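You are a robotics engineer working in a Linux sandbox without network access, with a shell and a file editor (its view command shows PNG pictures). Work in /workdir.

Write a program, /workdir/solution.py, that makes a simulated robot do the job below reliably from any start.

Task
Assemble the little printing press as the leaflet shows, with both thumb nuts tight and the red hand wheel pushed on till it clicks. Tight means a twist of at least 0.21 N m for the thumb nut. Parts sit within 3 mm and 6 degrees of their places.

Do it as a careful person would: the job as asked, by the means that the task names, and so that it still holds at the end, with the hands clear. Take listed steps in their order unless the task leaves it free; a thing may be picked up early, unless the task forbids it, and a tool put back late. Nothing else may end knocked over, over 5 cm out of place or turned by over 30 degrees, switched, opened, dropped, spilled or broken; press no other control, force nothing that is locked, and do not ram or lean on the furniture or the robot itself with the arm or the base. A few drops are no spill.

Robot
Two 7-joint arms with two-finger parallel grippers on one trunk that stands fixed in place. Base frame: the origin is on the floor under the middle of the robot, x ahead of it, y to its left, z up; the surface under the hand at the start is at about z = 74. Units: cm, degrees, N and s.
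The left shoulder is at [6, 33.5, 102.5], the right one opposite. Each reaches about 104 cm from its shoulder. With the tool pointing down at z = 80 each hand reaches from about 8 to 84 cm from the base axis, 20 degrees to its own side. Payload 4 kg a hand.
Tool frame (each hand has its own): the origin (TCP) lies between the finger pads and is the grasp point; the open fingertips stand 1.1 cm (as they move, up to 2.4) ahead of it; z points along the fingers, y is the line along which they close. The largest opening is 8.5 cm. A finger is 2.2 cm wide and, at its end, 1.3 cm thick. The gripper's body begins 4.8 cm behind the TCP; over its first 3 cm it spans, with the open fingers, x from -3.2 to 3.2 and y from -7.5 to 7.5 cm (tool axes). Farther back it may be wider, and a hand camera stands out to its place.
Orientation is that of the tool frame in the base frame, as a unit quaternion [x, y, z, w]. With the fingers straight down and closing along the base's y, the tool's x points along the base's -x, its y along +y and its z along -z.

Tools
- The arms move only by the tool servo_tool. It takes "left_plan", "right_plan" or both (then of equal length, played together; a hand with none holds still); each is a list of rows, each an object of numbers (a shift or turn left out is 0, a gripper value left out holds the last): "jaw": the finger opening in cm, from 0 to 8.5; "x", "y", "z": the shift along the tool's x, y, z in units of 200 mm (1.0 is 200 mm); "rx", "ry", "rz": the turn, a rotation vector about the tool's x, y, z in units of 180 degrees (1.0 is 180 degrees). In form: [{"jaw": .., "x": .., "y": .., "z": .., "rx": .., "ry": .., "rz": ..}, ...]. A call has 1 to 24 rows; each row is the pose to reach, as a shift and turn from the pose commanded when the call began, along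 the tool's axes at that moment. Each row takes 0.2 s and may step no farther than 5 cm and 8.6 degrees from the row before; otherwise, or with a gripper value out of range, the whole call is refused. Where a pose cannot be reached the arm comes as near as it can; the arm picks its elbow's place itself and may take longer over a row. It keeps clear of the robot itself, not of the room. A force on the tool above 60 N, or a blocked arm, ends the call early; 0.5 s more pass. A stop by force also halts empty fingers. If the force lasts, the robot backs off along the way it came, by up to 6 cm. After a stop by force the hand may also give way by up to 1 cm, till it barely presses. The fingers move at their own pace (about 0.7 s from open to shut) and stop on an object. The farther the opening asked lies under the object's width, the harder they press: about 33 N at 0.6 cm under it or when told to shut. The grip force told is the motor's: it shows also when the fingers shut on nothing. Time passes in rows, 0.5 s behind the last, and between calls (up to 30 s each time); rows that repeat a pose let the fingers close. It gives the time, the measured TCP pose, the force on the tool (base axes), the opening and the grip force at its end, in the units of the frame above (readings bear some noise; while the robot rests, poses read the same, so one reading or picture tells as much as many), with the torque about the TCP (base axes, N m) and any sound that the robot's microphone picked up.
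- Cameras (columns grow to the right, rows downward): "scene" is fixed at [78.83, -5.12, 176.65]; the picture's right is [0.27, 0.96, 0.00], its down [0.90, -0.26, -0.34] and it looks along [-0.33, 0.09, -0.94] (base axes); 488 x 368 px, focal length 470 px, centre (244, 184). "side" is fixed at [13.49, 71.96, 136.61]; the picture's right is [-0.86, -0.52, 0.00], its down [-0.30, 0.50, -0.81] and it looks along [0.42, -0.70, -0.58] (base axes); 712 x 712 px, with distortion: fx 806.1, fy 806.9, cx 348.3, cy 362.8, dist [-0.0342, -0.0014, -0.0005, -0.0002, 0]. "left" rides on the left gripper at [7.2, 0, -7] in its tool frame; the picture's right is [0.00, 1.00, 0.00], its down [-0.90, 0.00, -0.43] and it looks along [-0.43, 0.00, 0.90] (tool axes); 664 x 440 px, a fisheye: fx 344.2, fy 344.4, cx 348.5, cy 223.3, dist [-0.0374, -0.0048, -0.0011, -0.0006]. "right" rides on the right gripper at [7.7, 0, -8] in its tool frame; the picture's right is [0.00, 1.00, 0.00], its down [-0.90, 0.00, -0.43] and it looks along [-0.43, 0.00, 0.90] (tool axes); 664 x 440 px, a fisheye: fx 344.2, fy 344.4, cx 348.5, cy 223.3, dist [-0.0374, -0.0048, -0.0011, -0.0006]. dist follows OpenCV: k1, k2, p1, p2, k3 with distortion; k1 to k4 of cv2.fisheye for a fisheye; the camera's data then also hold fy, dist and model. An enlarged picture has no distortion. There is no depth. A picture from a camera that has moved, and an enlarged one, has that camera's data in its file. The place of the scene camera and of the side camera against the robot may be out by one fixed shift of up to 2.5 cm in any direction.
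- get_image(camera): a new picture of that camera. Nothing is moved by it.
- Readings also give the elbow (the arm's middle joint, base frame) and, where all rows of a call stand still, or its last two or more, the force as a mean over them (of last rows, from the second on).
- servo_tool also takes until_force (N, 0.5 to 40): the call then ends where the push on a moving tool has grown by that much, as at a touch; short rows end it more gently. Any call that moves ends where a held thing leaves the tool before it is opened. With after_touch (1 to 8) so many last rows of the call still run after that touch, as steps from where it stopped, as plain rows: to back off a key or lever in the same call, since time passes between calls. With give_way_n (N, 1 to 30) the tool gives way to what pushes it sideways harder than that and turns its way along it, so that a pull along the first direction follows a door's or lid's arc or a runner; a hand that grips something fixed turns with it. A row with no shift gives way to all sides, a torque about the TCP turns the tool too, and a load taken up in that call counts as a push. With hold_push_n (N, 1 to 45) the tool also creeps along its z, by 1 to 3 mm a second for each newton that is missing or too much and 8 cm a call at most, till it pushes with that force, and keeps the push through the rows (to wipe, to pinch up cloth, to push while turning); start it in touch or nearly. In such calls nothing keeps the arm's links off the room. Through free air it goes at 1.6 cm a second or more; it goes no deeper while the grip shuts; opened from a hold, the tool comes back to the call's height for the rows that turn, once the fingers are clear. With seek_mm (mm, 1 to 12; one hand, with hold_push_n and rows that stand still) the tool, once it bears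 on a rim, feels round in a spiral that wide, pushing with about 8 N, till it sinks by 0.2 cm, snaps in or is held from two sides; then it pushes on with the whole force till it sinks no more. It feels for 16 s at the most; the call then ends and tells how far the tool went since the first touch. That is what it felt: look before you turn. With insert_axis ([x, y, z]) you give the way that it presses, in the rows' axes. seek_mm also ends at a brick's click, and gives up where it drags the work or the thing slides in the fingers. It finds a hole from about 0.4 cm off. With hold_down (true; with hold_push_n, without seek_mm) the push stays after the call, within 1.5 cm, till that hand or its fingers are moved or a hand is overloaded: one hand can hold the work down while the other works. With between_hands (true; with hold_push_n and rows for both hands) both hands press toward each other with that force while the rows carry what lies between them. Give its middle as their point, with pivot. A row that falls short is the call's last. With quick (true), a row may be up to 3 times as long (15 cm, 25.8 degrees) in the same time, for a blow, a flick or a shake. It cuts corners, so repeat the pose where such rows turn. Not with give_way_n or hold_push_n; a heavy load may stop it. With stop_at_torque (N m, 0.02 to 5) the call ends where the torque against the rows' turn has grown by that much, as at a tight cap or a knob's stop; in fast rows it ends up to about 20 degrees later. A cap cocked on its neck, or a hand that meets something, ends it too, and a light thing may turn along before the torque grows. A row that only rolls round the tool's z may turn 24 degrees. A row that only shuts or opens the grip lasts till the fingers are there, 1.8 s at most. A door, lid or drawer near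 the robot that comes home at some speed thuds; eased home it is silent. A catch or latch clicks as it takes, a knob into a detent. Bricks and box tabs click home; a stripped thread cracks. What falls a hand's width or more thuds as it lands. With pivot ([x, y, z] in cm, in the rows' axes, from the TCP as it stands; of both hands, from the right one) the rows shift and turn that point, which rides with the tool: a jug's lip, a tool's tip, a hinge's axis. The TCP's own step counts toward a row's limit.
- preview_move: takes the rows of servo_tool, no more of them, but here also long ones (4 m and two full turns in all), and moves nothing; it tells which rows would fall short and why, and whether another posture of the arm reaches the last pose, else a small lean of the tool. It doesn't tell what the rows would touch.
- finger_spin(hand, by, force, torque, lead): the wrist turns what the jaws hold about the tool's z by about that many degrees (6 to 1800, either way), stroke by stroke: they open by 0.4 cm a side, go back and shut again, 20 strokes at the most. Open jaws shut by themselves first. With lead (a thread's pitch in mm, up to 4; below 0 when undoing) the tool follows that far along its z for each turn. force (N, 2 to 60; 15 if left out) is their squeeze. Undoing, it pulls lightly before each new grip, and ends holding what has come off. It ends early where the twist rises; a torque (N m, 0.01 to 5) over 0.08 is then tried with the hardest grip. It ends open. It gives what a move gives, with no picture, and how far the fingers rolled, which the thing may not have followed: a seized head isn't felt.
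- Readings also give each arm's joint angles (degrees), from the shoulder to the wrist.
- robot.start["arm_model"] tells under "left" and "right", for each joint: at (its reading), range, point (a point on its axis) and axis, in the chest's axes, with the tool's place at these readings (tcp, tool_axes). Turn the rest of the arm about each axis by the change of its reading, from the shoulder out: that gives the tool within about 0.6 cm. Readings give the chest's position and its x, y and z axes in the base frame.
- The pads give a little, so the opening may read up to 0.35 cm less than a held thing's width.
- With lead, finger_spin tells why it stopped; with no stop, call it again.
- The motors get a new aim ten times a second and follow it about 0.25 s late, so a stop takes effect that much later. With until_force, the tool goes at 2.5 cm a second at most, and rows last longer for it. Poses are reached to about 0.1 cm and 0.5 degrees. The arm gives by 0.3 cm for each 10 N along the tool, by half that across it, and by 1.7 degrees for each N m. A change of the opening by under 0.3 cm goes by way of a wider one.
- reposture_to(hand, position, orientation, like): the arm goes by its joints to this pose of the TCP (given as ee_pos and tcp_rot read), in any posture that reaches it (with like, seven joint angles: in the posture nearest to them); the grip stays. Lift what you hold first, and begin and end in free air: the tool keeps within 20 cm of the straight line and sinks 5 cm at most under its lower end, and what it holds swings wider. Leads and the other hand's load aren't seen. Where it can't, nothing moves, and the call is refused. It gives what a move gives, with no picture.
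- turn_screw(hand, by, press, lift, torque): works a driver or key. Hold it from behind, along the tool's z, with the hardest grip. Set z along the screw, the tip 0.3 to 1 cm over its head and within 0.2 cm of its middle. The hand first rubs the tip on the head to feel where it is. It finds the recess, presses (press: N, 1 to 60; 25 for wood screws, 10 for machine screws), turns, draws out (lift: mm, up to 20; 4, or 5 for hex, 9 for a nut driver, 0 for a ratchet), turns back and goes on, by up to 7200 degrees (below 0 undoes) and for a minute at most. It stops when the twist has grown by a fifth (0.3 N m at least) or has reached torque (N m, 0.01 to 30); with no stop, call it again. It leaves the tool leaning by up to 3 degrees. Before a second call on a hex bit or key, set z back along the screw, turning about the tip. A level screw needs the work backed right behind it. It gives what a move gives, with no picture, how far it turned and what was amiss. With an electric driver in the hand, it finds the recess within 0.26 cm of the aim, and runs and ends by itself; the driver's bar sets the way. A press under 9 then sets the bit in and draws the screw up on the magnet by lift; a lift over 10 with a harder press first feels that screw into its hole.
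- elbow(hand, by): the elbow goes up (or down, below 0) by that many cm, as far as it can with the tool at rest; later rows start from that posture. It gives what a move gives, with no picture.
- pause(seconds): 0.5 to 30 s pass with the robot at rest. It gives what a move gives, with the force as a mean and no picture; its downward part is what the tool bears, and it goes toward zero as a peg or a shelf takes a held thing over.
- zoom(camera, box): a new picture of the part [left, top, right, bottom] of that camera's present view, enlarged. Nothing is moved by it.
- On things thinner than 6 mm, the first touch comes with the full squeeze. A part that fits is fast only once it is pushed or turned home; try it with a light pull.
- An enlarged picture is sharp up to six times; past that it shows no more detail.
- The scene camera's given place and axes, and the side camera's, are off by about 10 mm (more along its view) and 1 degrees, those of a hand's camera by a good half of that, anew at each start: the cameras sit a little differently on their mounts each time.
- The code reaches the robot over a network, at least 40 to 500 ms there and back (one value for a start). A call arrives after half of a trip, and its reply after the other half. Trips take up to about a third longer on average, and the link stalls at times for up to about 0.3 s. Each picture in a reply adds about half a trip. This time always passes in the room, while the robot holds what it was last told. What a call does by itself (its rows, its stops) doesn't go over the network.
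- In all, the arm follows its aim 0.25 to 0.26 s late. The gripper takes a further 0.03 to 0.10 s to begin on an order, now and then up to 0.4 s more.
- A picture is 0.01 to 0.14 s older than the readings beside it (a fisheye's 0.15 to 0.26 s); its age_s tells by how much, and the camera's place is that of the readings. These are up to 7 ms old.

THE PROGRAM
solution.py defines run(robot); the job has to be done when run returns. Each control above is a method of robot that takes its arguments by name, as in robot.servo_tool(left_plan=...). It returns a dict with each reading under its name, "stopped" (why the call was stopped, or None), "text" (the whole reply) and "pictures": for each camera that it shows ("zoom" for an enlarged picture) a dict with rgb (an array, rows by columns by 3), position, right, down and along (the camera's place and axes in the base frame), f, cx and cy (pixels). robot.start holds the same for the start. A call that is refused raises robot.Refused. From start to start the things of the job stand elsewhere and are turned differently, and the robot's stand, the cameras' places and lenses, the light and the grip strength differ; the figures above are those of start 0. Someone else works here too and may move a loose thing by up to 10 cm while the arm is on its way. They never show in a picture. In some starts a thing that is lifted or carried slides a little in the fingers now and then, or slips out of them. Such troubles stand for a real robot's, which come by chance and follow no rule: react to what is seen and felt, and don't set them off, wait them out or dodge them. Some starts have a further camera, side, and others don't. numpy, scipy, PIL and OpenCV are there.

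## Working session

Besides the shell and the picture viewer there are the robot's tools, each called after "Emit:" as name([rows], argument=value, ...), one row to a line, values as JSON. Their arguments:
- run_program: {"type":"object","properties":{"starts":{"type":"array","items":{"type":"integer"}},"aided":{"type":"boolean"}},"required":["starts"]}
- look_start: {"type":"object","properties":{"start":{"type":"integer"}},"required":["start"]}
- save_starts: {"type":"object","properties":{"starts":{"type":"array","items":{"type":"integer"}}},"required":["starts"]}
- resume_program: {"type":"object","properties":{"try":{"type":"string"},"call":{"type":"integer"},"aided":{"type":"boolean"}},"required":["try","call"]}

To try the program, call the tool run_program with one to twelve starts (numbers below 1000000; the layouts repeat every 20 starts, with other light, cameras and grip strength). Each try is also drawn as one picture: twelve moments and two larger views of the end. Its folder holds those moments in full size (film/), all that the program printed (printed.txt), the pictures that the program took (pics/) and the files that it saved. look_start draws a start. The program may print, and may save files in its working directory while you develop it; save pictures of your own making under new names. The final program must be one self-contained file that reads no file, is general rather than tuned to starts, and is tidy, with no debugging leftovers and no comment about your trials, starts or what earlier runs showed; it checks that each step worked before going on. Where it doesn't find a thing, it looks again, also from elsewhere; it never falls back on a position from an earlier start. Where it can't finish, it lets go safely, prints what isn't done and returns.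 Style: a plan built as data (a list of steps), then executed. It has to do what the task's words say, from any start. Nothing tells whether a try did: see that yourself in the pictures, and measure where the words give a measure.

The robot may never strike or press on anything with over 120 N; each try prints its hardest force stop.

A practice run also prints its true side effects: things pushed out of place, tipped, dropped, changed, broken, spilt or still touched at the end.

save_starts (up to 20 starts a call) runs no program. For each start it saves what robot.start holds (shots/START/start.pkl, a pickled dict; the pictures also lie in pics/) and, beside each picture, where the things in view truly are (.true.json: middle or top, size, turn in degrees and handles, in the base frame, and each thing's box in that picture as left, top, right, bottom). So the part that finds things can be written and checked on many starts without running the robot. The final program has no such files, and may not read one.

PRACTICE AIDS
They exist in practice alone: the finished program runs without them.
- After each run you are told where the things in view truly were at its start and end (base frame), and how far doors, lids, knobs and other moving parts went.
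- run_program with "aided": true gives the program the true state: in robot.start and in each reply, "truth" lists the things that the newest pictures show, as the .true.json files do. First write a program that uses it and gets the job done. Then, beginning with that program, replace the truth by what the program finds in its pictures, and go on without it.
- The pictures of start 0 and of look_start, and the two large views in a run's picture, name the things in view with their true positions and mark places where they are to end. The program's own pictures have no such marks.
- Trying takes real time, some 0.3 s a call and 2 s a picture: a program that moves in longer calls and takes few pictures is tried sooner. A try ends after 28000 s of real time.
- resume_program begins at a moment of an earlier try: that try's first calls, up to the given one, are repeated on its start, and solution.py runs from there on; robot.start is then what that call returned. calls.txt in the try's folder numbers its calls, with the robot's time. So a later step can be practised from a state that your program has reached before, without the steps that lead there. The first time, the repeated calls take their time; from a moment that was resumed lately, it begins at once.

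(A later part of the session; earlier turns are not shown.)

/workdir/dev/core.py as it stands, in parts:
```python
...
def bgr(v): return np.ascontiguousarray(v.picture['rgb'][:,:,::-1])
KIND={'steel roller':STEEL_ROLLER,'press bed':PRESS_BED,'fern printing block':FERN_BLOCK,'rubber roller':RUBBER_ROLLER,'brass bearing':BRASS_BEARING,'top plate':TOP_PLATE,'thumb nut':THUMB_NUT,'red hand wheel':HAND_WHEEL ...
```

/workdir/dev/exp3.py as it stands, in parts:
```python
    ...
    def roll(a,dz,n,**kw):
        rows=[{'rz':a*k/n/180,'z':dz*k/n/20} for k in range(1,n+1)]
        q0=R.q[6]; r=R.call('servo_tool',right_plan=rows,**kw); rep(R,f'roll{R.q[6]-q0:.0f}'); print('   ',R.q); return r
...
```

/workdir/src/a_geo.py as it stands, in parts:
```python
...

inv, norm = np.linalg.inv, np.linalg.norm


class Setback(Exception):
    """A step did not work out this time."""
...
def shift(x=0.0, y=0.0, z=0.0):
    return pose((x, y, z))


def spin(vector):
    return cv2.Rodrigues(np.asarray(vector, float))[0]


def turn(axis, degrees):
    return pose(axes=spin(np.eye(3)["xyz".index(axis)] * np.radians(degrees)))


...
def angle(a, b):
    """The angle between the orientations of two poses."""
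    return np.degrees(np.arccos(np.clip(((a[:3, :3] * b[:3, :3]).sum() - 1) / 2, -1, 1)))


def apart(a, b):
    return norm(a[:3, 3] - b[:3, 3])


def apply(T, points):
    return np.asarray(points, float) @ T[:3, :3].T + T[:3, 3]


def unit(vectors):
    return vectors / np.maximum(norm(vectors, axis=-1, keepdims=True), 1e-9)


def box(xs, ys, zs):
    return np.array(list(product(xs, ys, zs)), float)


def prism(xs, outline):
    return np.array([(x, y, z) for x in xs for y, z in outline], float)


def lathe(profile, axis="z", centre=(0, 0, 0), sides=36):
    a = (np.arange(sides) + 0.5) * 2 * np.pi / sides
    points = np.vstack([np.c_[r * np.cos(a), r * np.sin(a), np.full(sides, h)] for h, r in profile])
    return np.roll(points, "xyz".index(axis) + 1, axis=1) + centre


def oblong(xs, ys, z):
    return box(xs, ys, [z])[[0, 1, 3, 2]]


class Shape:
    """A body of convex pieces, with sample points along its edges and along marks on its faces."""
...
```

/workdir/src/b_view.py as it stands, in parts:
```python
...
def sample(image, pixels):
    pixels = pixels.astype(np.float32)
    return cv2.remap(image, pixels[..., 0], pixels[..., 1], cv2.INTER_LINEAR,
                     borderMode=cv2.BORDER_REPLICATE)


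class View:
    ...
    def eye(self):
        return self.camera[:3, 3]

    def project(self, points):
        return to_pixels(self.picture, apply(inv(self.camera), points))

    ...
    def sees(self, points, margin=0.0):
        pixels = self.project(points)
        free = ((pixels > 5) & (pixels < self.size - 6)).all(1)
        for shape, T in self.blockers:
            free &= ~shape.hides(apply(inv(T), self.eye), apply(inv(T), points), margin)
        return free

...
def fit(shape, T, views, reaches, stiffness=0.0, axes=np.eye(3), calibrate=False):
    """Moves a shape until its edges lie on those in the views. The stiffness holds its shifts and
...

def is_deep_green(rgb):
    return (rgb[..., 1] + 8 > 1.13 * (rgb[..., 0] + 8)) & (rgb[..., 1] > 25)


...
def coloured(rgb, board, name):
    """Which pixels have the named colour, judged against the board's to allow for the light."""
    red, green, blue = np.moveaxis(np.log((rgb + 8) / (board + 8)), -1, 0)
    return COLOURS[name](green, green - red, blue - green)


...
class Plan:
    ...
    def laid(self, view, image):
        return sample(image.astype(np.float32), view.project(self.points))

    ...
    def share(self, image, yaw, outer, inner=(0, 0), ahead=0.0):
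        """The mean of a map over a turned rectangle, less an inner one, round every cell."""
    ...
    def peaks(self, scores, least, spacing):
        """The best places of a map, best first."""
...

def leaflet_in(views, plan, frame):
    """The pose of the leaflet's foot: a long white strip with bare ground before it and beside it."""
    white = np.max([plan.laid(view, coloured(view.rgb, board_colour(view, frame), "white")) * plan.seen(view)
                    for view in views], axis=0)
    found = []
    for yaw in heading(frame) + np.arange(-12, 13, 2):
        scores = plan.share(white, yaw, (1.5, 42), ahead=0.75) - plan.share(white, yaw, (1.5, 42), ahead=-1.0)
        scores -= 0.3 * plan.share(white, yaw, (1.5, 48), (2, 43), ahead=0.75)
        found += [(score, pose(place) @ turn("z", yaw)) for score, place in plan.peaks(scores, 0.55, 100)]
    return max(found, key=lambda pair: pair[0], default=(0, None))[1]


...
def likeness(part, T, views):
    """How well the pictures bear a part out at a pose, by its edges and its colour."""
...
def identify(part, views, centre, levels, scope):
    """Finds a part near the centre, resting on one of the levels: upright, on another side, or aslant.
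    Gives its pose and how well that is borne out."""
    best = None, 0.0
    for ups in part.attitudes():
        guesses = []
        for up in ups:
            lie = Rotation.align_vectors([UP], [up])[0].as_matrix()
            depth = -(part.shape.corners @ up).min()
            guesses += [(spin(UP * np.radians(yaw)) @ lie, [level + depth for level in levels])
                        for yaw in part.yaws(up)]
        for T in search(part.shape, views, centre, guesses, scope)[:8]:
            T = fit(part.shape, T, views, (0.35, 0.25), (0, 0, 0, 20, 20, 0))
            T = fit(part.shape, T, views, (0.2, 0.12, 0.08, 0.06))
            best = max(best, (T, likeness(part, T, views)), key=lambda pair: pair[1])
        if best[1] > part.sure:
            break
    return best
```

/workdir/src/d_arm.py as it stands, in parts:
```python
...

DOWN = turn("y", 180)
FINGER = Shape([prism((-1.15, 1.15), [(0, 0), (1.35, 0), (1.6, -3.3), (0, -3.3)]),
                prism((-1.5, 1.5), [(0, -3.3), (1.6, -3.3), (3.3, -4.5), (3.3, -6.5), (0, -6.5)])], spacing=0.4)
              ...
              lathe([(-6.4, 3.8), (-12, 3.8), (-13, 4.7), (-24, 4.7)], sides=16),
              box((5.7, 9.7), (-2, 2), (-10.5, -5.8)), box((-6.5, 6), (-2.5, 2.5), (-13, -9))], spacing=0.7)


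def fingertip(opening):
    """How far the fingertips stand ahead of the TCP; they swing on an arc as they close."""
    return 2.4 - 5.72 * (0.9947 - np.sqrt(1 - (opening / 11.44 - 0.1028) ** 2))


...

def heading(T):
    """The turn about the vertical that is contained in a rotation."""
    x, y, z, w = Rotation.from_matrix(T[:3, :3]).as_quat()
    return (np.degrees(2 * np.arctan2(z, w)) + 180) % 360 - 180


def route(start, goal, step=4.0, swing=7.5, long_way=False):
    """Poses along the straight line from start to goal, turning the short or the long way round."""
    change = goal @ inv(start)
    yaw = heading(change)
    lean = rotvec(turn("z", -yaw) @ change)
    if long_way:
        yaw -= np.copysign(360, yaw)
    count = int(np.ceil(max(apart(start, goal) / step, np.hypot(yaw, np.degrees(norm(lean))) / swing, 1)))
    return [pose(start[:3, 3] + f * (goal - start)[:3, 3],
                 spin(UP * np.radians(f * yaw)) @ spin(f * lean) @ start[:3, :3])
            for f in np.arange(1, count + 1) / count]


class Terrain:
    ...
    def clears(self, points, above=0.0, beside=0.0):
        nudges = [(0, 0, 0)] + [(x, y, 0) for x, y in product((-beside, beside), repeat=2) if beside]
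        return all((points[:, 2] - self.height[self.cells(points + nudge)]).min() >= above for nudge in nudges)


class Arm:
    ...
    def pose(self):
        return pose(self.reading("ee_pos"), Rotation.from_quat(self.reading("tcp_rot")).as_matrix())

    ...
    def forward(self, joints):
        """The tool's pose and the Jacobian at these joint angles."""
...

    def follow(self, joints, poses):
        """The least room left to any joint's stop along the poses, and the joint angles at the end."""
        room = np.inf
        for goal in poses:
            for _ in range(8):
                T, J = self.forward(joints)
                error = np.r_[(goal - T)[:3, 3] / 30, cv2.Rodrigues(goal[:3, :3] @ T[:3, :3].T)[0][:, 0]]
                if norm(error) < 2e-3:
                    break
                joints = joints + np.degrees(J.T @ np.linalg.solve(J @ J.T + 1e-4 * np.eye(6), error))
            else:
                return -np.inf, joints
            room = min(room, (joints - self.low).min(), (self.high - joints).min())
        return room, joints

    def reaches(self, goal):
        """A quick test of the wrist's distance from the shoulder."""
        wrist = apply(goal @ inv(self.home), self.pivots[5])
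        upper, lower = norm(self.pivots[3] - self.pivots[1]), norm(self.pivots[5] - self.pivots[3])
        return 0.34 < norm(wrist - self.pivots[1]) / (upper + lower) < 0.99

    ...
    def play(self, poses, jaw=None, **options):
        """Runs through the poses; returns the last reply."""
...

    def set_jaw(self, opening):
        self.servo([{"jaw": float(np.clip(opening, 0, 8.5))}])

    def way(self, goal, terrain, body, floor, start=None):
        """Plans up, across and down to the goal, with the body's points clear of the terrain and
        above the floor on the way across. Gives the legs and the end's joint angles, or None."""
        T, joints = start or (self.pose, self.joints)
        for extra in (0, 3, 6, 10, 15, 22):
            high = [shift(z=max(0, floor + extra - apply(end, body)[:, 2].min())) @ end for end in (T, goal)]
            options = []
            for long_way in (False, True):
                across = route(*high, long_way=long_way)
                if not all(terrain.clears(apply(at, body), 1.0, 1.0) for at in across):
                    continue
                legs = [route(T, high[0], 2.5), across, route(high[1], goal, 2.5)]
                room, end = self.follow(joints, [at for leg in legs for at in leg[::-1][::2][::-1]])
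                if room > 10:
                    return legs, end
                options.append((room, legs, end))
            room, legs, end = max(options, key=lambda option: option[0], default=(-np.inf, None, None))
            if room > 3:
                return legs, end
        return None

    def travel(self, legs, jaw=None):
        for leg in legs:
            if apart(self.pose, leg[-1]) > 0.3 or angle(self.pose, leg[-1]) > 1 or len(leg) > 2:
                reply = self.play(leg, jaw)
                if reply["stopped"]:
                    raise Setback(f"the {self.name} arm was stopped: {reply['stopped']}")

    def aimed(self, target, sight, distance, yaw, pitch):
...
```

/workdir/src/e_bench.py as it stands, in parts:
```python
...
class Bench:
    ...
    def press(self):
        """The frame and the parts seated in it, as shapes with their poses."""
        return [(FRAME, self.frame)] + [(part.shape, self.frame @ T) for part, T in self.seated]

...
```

```bash
cd /workdir; python3 - <<'EOF'
import re
def sub(fn, old, new, count=1):
    s=open(fn).read(); assert old in s, (fn, old[:60]); open(fn,'w').write(s.replace(old,new,count))

# ---- geometry
sub('src/a_geo.py','''def apart(a, b):''','''def heading(T):
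    """The turn about the vertical that is contained in a rotation."""
    x, y, z, w = Rotation.from_matrix(T[:3, :3]).as_quat()
    return (np.degrees(2 * np.arctan2(z, w)) + 180) % 360 - 180


def tilt(direction):
    """How far a direction leans from straight up."""
    return np.degrees(np.arccos(np.clip(direction[2], -1, 1)))


def aligning(source, target):
    """The least turn that takes one direction into another."""
    return pose(axes=Rotation.align_vectors([target], [source])[0].as_matrix())


def apart(a, b):''')
sub('src/a_geo.py','''inv, norm = np.linalg.inv, np.linalg.norm
''','''inv, norm = np.linalg.inv, np.linalg.norm
X, Y, UP = np.eye(3)
''')
# ---- vision
sub('src/b_view.py','''def is_deep_green(rgb):''','''def is_deep_green(rgb):''')
sub('src/b_view.py','''def leaflet_in(views, plan, frame):''','''def frame_among(views, plan):
    """The press frame's rough pose: the patch of deep green that is as large as its base."""
    seen = [plan.seen(view) for view in views]
    green = sum(plan.laid(view, is_deep_green(view.rgb)) * mask for view, mask in zip(views, seen))
    green = (green / np.maximum(sum(seen), 1)).astype(np.float32)
    found = [(score, shift(*place[:2], BOARD_LEVEL) @ turn("z", yaw)) for yaw in range(-90, 90, 10)
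             for score, place in plan.peaks(plan.share(green, yaw, (12, 19)) - plan.share(green, yaw, (20, 27), (14, 21)), 0.35, 200)]
    return max(found, key=lambda pair: pair[0], default=(0, None))[1]


def leaflet_in(views, plan, frame):''')
sub('src/b_view.py','''            lie = Rotation.align_vectors([UP], [up])[0].as_matrix()
            depth = -(part.shape.corners @ up).min()
            guesses += [(spin(UP * np.radians(yaw)) @ lie, [level + depth for level in levels])
                        for yaw in part.yaws(up)]''','''            heights = np.array(levels) - (part.shape.corners @ up).min()
            guesses += [((turn("z", yaw) @ aligning(up, UP))[:3, :3], heights) for yaw in part.yaws(up)]''')
sub('src/b_view.py','''        if best[1] > part.sure:
            break
    return best
''','''        T = fit(part.shape, best[0], views, (0.3, 0.3, 0.2, 0.2, 0.12, 0.08, 0.06))
        best = max(best, (T, likeness(part, T, views)), key=lambda pair: pair[1])
        if best[1] > part.sure:
            break
    return part.righted(best[0], views), best[1]


def cluttered(points, views, frame):
    """Which points may lie inside something: no picture shows bare ground behind them."""
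    seen = np.array([view.sees(points) for view in views])
    bare = np.array([coloured(sample(view.rgb, view.project(points)[None])[0], view.board, "ground") for view in views])
    return seen.any(0) & ~(seen & bare).any(0)
''')
sub('src/b_view.py','best = None, 0.0\n    for ups','best = None, -1.0\n    for ups')
EOF
cat > src/c_models.py <<'EOF'

# --------------------------------------------------------------------------------------- the press

def press_frame():
    pieces = [box((-6, 6), (-9.5, 9.5), (0, 0.7))]
    for i, j in product((-1, 1), repeat=2):
        cheek = (3.62 * i, 4.8 * i)
        pin = [(9.83, 0.39), (12.26, 0.39), (12.36, 0.31)] if i == j else \
              [(9.83, 0.38), (10.52, 0.38), (10.67, 0.23)]
        pieces += [
            prism(cheek, [(0.666 * j, 0.7), (4.2 * j, 0.7), (2.89 * j, 9.83), (0.9 * j, 9.83), (0.666 * j, 9.61)]),
            box(cheek, (0.45 * j, 0.666 * j), (0.7, 7.18)),
            box((2.93 * i, 3.38 * i), (6.13 * j, 7.06 * j), (4.12, 4.52)),
            lathe(pin, centre=(4.2 * i, 2 * j, 0), sides=16)]
    for i in (-1, 1):
        pieces += [box((3.62 * i, 4.8 * i), (-0.45, 0.45), (0.7, 2.33)),
                   box((-3.38, 3.38), (6.13 * i, 7.06 * i), (0.7, 4.12))]
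    return Shape(pieces, [(oblong((-5.88, -5.06), (-2.2, 2.2), 0.7), UP)], 0.3)


def roller(body, shoulder, near_end, journal):
    def rod(start, end, radius, bevel):
        return lathe([(start, radius - bevel), (start + bevel, radius),
                      (end - bevel, radius), (end, radius - bevel)], "x")
    return Shape([rod(-body, body, 1.4, 0.08), rod(-shoulder, shoulder, 0.8, 0.1),
                  rod(near_end, 5.0, journal, 0.16)])


BOARD_LEVEL, BOARD_THICKNESS = 74.6, 0.6
FRAME = press_frame()
BOARD = Shape([box((-12, 20), (-39, 39), (-BOARD_THICKNESS, 0))], spacing=0.8)
LEAFLET = Shape([apply(turn("z", 90), prism((-22, 22), [(0.3, 0), (-19.5, 0), (-11, 27), (-8.2, 27)]))], spacing=5.0)
STEEL = roller(2.82, 3.4, -5.0, 0.4)
RUBBER = roller(2.9, 3.47, -7.4, 0.6)
BED = Shape([box((-2.8, 2.8), (-8.8, 8.8), (-0.55, 0.55))],
            [(oblong((-1.88, 1.88), (-7.69, -3.54), 0.55), UP)])
FERN = Shape([box((-1.8, 1.8), (-2, 2), (-0.7, 0.7))], spacing=0.12)
LONG_LEAVES = box(np.arange(-0.8, 0.3, 0.1), np.arange(1.0, 1.45, 0.1), [0.7])
BEARING = Shape([box((0.67 * i, 1.03 * i), (-0.98, 0.98), (-0.8, 0.8)) for i in (-1, 1)]
                + [box((-0.67, 0.67), (-0.56, 0.56), (-0.8, 0.8))], spacing=0.1)
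PLATE = Shape([box((-5.2, 5.2), (-2.9, 2.9), (-0.5, 0.5))],
              [(lathe([(0.5 * k, 0.466)], centre=(4.2 * i, 2 * j, 0), sides=16), k * UP)
               for i, j, k in product((-1, 1), repeat=3)])
NUT = Shape([lathe([(-0.36, 1.5), (0.85, 1.5)], sides=12), lathe([(-0.85, 0.8), (-0.36, 0.8)], sides=24)],
            [(lathe([(0.85 * k, 0.44)], sides=20), k * UP) for k in (-1, 1)], 0.12)
WHEEL = Shape([lathe([(-1.6, 2.7), (-1.4, 2.9), (-0.4, 2.9), (-0.2, 2.7)], "x", sides=48),
               lathe([(-0.2, 1.1), (1.6, 1.1)], "x")],
              [(lathe([(1.6, 0.64)], "x", sides=20), X)])

DOWN = turn("y", 180)
HALF_TURNS = [np.eye(4)] + [turn(axis, 180) for axis in "xyz"]


@dataclass(eq=False)
class Grip:
    """A way of holding a part."""
    across: np.ndarray          # the direction in which the fingers close
    width: float
    depths: tuple               # how far the fingertips may go past the centre, the best first
    centre: tuple = (0, 0, 0)
    cost: float = 0.0

    def hands(self):
        """The tool's poses in the part's axes, each with its cost."""
        square = turn("z", np.degrees(np.arctan2(-self.across[0], self.across[1]))) if self.across[2] == 0 else turn("x", 90)
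        for lean, side, (rank, depth) in product(range(0, 360, 15), (0, 180), enumerate(self.depths)):
            axes = square @ turn("y", lean) @ DOWN @ turn("z", side)
            yield pose(self.centre) @ axes @ shift(z=depth - fingertip(self.width)), self.cost + rank


@dataclass(eq=False)
class Part:
    name: str
    shape: Shape
    colour: str                 # the colour by which it is spotted from afar ...
    patch: tuple                # ... and the size of that patch
    hues: tuple                 # the colours that its body may show from near by
    grips: list
    twins: tuple = (np.eye(4),) # the turns that leave its shape the same
    sides: tuple = ()           # its directions, other than z, that may point up as it lies
    axle: str = ""              # the axis about which it is round
    emblem: np.ndarray = None   # dark points that tell its twins apart
    sure: float = 0.6

    def attitudes(self):
        """Which of its directions may point up, in groups from the usual to the rare."""
        yield [UP]
        if self.sides:
            yield self.sides
        if self.shape.radius < 3.5:
            z = np.linspace(-0.995, 0.995, 200)
            around = np.arange(200) * np.pi * (3 - np.sqrt(5))
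            ups = np.c_[np.sqrt(1 - z ** 2) * np.cos(around), np.sqrt(1 - z ** 2) * np.sin(around), z]
            if self.axle:
                lean = np.radians(np.arange(10, 180, 13))
                ups = np.roll(np.c_[np.sin(lean), 0 * lean, np.cos(lean)], "xyz".index(self.axle) + 1, axis=1)
            yield [up for up in ups if all(tuple(up.round(3)) >= tuple(apply(T, up).round(3)) for T in self.twins)]

    def yaws(self, up):
        if self.axle and abs(up["xyz".index(self.axle)]) > 0.999:
            return np.arange(0, 30, 7.5)
        half = any(apply(T, up) @ up > 0.999 for T in self.twins[1:])
        return np.arange(0, 180 if half else 360, min(12.0, 40 / self.shape.radius))

    def righted(self, T, views):
        """Of the poses that look the same, the one that stands most nearly upright or shows the emblem."""
        def shown(twin):
            view = max(views, key=lambda view: unit(view.eye - twin[:3, 3]) @ twin[:3, 2])
            if unit(view.eye - twin[:3, 3]) @ twin[:3, 2] < 0.2:
                return 0.15
            spots, mirrored = (sample(view.rgb, view.project(apply(at, self.emblem))[None])[0, :, 0]
                               for at in (twin, twin @ turn("z", 180)))
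            return np.mean(spots < 0.8 * np.median(mirrored))

        if self.axle == "x":
            return T @ turn("x", np.degrees(np.arctan2(-T[2, 1], T[2, 2])))
        return max((T @ twin for twin in self.twins), key=(lambda twin: twin[2, 2]) if self.emblem is None else shown)

    @property
    def equals(self):
        """The turns of the part that make no difference to the press."""
        return self.twins if self.emblem is None else self.twins[:1]


STEEL_ROLLER = Part("steel roller", STEEL, "grey", (5.4, 2.2), ("grey", "white"),
                    [Grip(Y, 2.8, (0.8, 0.55), (x, 0, 0), abs(x)) for x in (0, -1, 1)],
                    (np.eye(4), turn("z", 180)), axle="x")
PRESS_BED = Part("press bed", BED, "white", (17, 5), ("white", "grey"),
                 [Grip(X, 5.6, (0.3, 0.1), (0, y, 0), cost) for y, cost in ((5.3, 0), (-5.3, 1), (7.5, 4), (0, 0))],
                 sides=(-UP, X, -X))
FERN_BLOCK = Part("fern block", FERN, "green", (1.6, 1.6), ("green", "grey", "ground"),
                  [Grip(X, 3.6, (-0.05,)), Grip(Y, 4.0, (-0.05,), cost=1), Grip(X, 3.6, (0.4,)), Grip(Y, 4.0, (0.4,)),
                   Grip(UP, 1.4, (0.0,))],
                  HALF_TURNS, (X, Y), emblem=LONG_LEAVES)
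RUBBER_ROLLER = Part("rubber roller", RUBBER, "black", (5.4, 2.4), ("black",),
                     [Grip(Y, 2.8, (0.8, 0.55), (x, 0, 0), abs(x)) for x in (0, -1, 1)], axle="x")
BRASS_BEARING = Part("bearing", BEARING, "yellow", (1.5, 1.5), ("yellow",),
                     [Grip(X, 2.06, (0.4, -0.17)), Grip(Y, 1.96, (0.4, 0.1, -0.17)), Grip(UP, 1.6, (0.4, -0.17))],
                     HALF_TURNS, (X, Y))
TOP_PLATE = Part("top plate", PLATE, "yellow", (10, 5.4), ("yellow",),
                 [Grip(Y, 5.8, (0.25, 0.05), (x, 0, 0), abs(x)) for x in (0, -1.5, 1.5, -3, 3)], HALF_TURNS, (Y,))
THUMB_NUT = Part("thumb nut", NUT, "black", (2.1, 2.1), ("black",),
                 [Grip(apply(turn("z", yaw), Y), 2.9, (0.5, 0.25), (0, 0, 0.25)) for yaw in range(0, 180, 30)],
                 [turn("z", yaw) for yaw in range(0, 360, 30)], (-UP, X), "z", sure=0.7)
HAND_WHEEL = Part("hand wheel", WHEEL, "red", (4.6, 2.0), ("red",),
                  [Grip(Y, 5.8, (0.75, 0.45), (-0.9, 0, 0))], sides=(X, -X), axle="x")

EOF
python3 - <<'EOF'
def sub(fn, old, new, count=1):
    s=open(fn).read(); assert old in s, (fn, old[:60]); open(fn,'w').write(s.replace(old,new,count))
f='/workdir/src/d_arm.py'
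sub(f,'DOWN = turn("y", 180)\n','')
s=open(f).read()
a=s.index('def heading(T):'); b=s.index('def route(')
open(f,'w').write(s[:a]+s[b:])
s=open(f).read()
a=s.index('    def follow(self'); b=s.index('    def reaches(')
s=s[:a]+'''    def room(self, joints):
        """How far the nearest joint is from its stop."""
        return min((joints - self.low).min(), (self.high - joints).min())

    def follow(self, joints, poses):
        """The least room left to the joints along the poses, and their angles at the end."""
        room, excused = np.inf, min(self.room(joints), 0) - 8
        for count, goal in enumerate(poses):
            for _ in range(8):
                T, J = self.forward(joints)
                error = np.r_[(goal - T)[:3, 3] / 30, cv2.Rodrigues(goal[:3, :3] @ T[:3, :3].T)[0][:, 0]]
                if norm(error) < 4e-3:
                    break
                joints = joints + np.degrees(J.T @ np.linalg.solve(J @ J.T + 1e-4 * np.eye(6), error))
            else:
                return -np.inf, joints
            room = min(room, self.room(joints))
            if room < excused:
                break
        return room, joints

'''+s[b:]
a=s.index('    def way(self'); b=s.index('    def travel(')
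s=s[:a]+'''    def way(self, goal, terrain, body, floor, start=None):
        """Plans up, across and down to the goal, with the body's points clear of the terrain and
        above the floor on the way across. Gives the legs and the end's joint angles, or None."""
        T, joints = start or (self.pose, self.joints)
        needed = min(JOINT_ROOM, self.room(joints) - 8)
        turns = [long_way for long_way in (False, True)
                 if self.reaches(goal) and self.room(self.follow(joints, route(T, goal, 12, 30, long_way))[1]) > JOINT_ROOM]
        for long_way, extra in product(turns, (0, 2, 4, 6, 10, 15, 22)):
            high = [shift(z=max(0, floor + extra - apply(end, body)[:, 2].min())) @ end for end in (T, goal)]
            across = route(*high, long_way=long_way)
            if all(terrain.clears(apply(at, body), 1.0, 1.0) for at in across):
                legs = [route(T, high[0], 2.5), across, route(high[1], goal, 2.5)]
                room, end = self.follow(joints, [at for leg in legs for at in leg[::-2][::-1]])
                if room > needed and self.room(end) > JOINT_ROOM:
                    return legs, end
        return None

'''+s[b:]
s=s.replace('''def fingertip(''','''JOINT_ROOM = 8


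def fingertip(''',1).replace('spacing=0.7)\n\n\nJOINT','spacing=0.7)\nJOINT')
a=s.index('    def set_jaw(')
s=s[:a]+'''    def settle(self, goal, tolerance=0.04):
        """Moves to a pose near by and takes out what error is left."""
        for _ in range(4):
            if apart(self.pose, goal) < tolerance and angle(self.pose, goal) < 0.3:
                break
            self.travel([route(self.pose, goal, 1.0)], exact=True)

'''+s[a:]
s=s.replace('''    def travel(self, legs, jaw=None):
        for leg in legs:
            if apart(self.pose, leg[-1]) > 0.3 or angle(self.pose, leg[-1]) > 1 or len(leg) > 2:
                reply = self.play(leg, jaw)
                if reply["stopped"]:
                    raise Setback(f"the {self.name} arm was stopped: {reply['stopped']}")
''','''    def travel(self, legs, jaw=None, exact=False, **options):
        """Runs through the legs, on which nothing should be touched."""
        for leg in legs:
            if exact or apart(self.pose, leg[-1]) > 0.3 or angle(self.pose, leg[-1]) > 1 or len(leg) > 2:
                reply = self.play(leg, jaw, **options)
                if reply["stopped"]:
                    raise Setback(f"the {self.name} arm was stopped: {reply['stopped']}")
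''')
open(f,'w').write(s)
EOF
sed -n 1,12p src/d_arm.py
```

```text
# ---------------------------------------------------------------------------------------- the arms

FINGER = Shape([prism((-1.15, 1.15), [(0, 0), (1.35, 0), (1.6, -3.3), (0, -3.3)]),
                prism((-1.5, 1.5), [(0, -3.3), (1.6, -3.3), (3.3, -4.5), (3.3, -6.5), (0, -6.5)])], spacing=0.4)
HAND = Shape([box((-3.2, 3.2), (-3.8, 3.8), (-6.4, -5.0)), box((-2, 2), (-7.2, 7.2), (-10, -5.0)),
              lathe([(-6.4, 3.8), (-12, 3.8), (-13, 4.7), (-24, 4.7)], sides=16),
              box((5.7, 9.7), (-2, 2), (-10.5, -5.8)), box((-6.5, 6), (-2.5, 2.5), (-13, -9))], spacing=0.7)
JOINT_ROOM = 8


def fingertip(opening):
```

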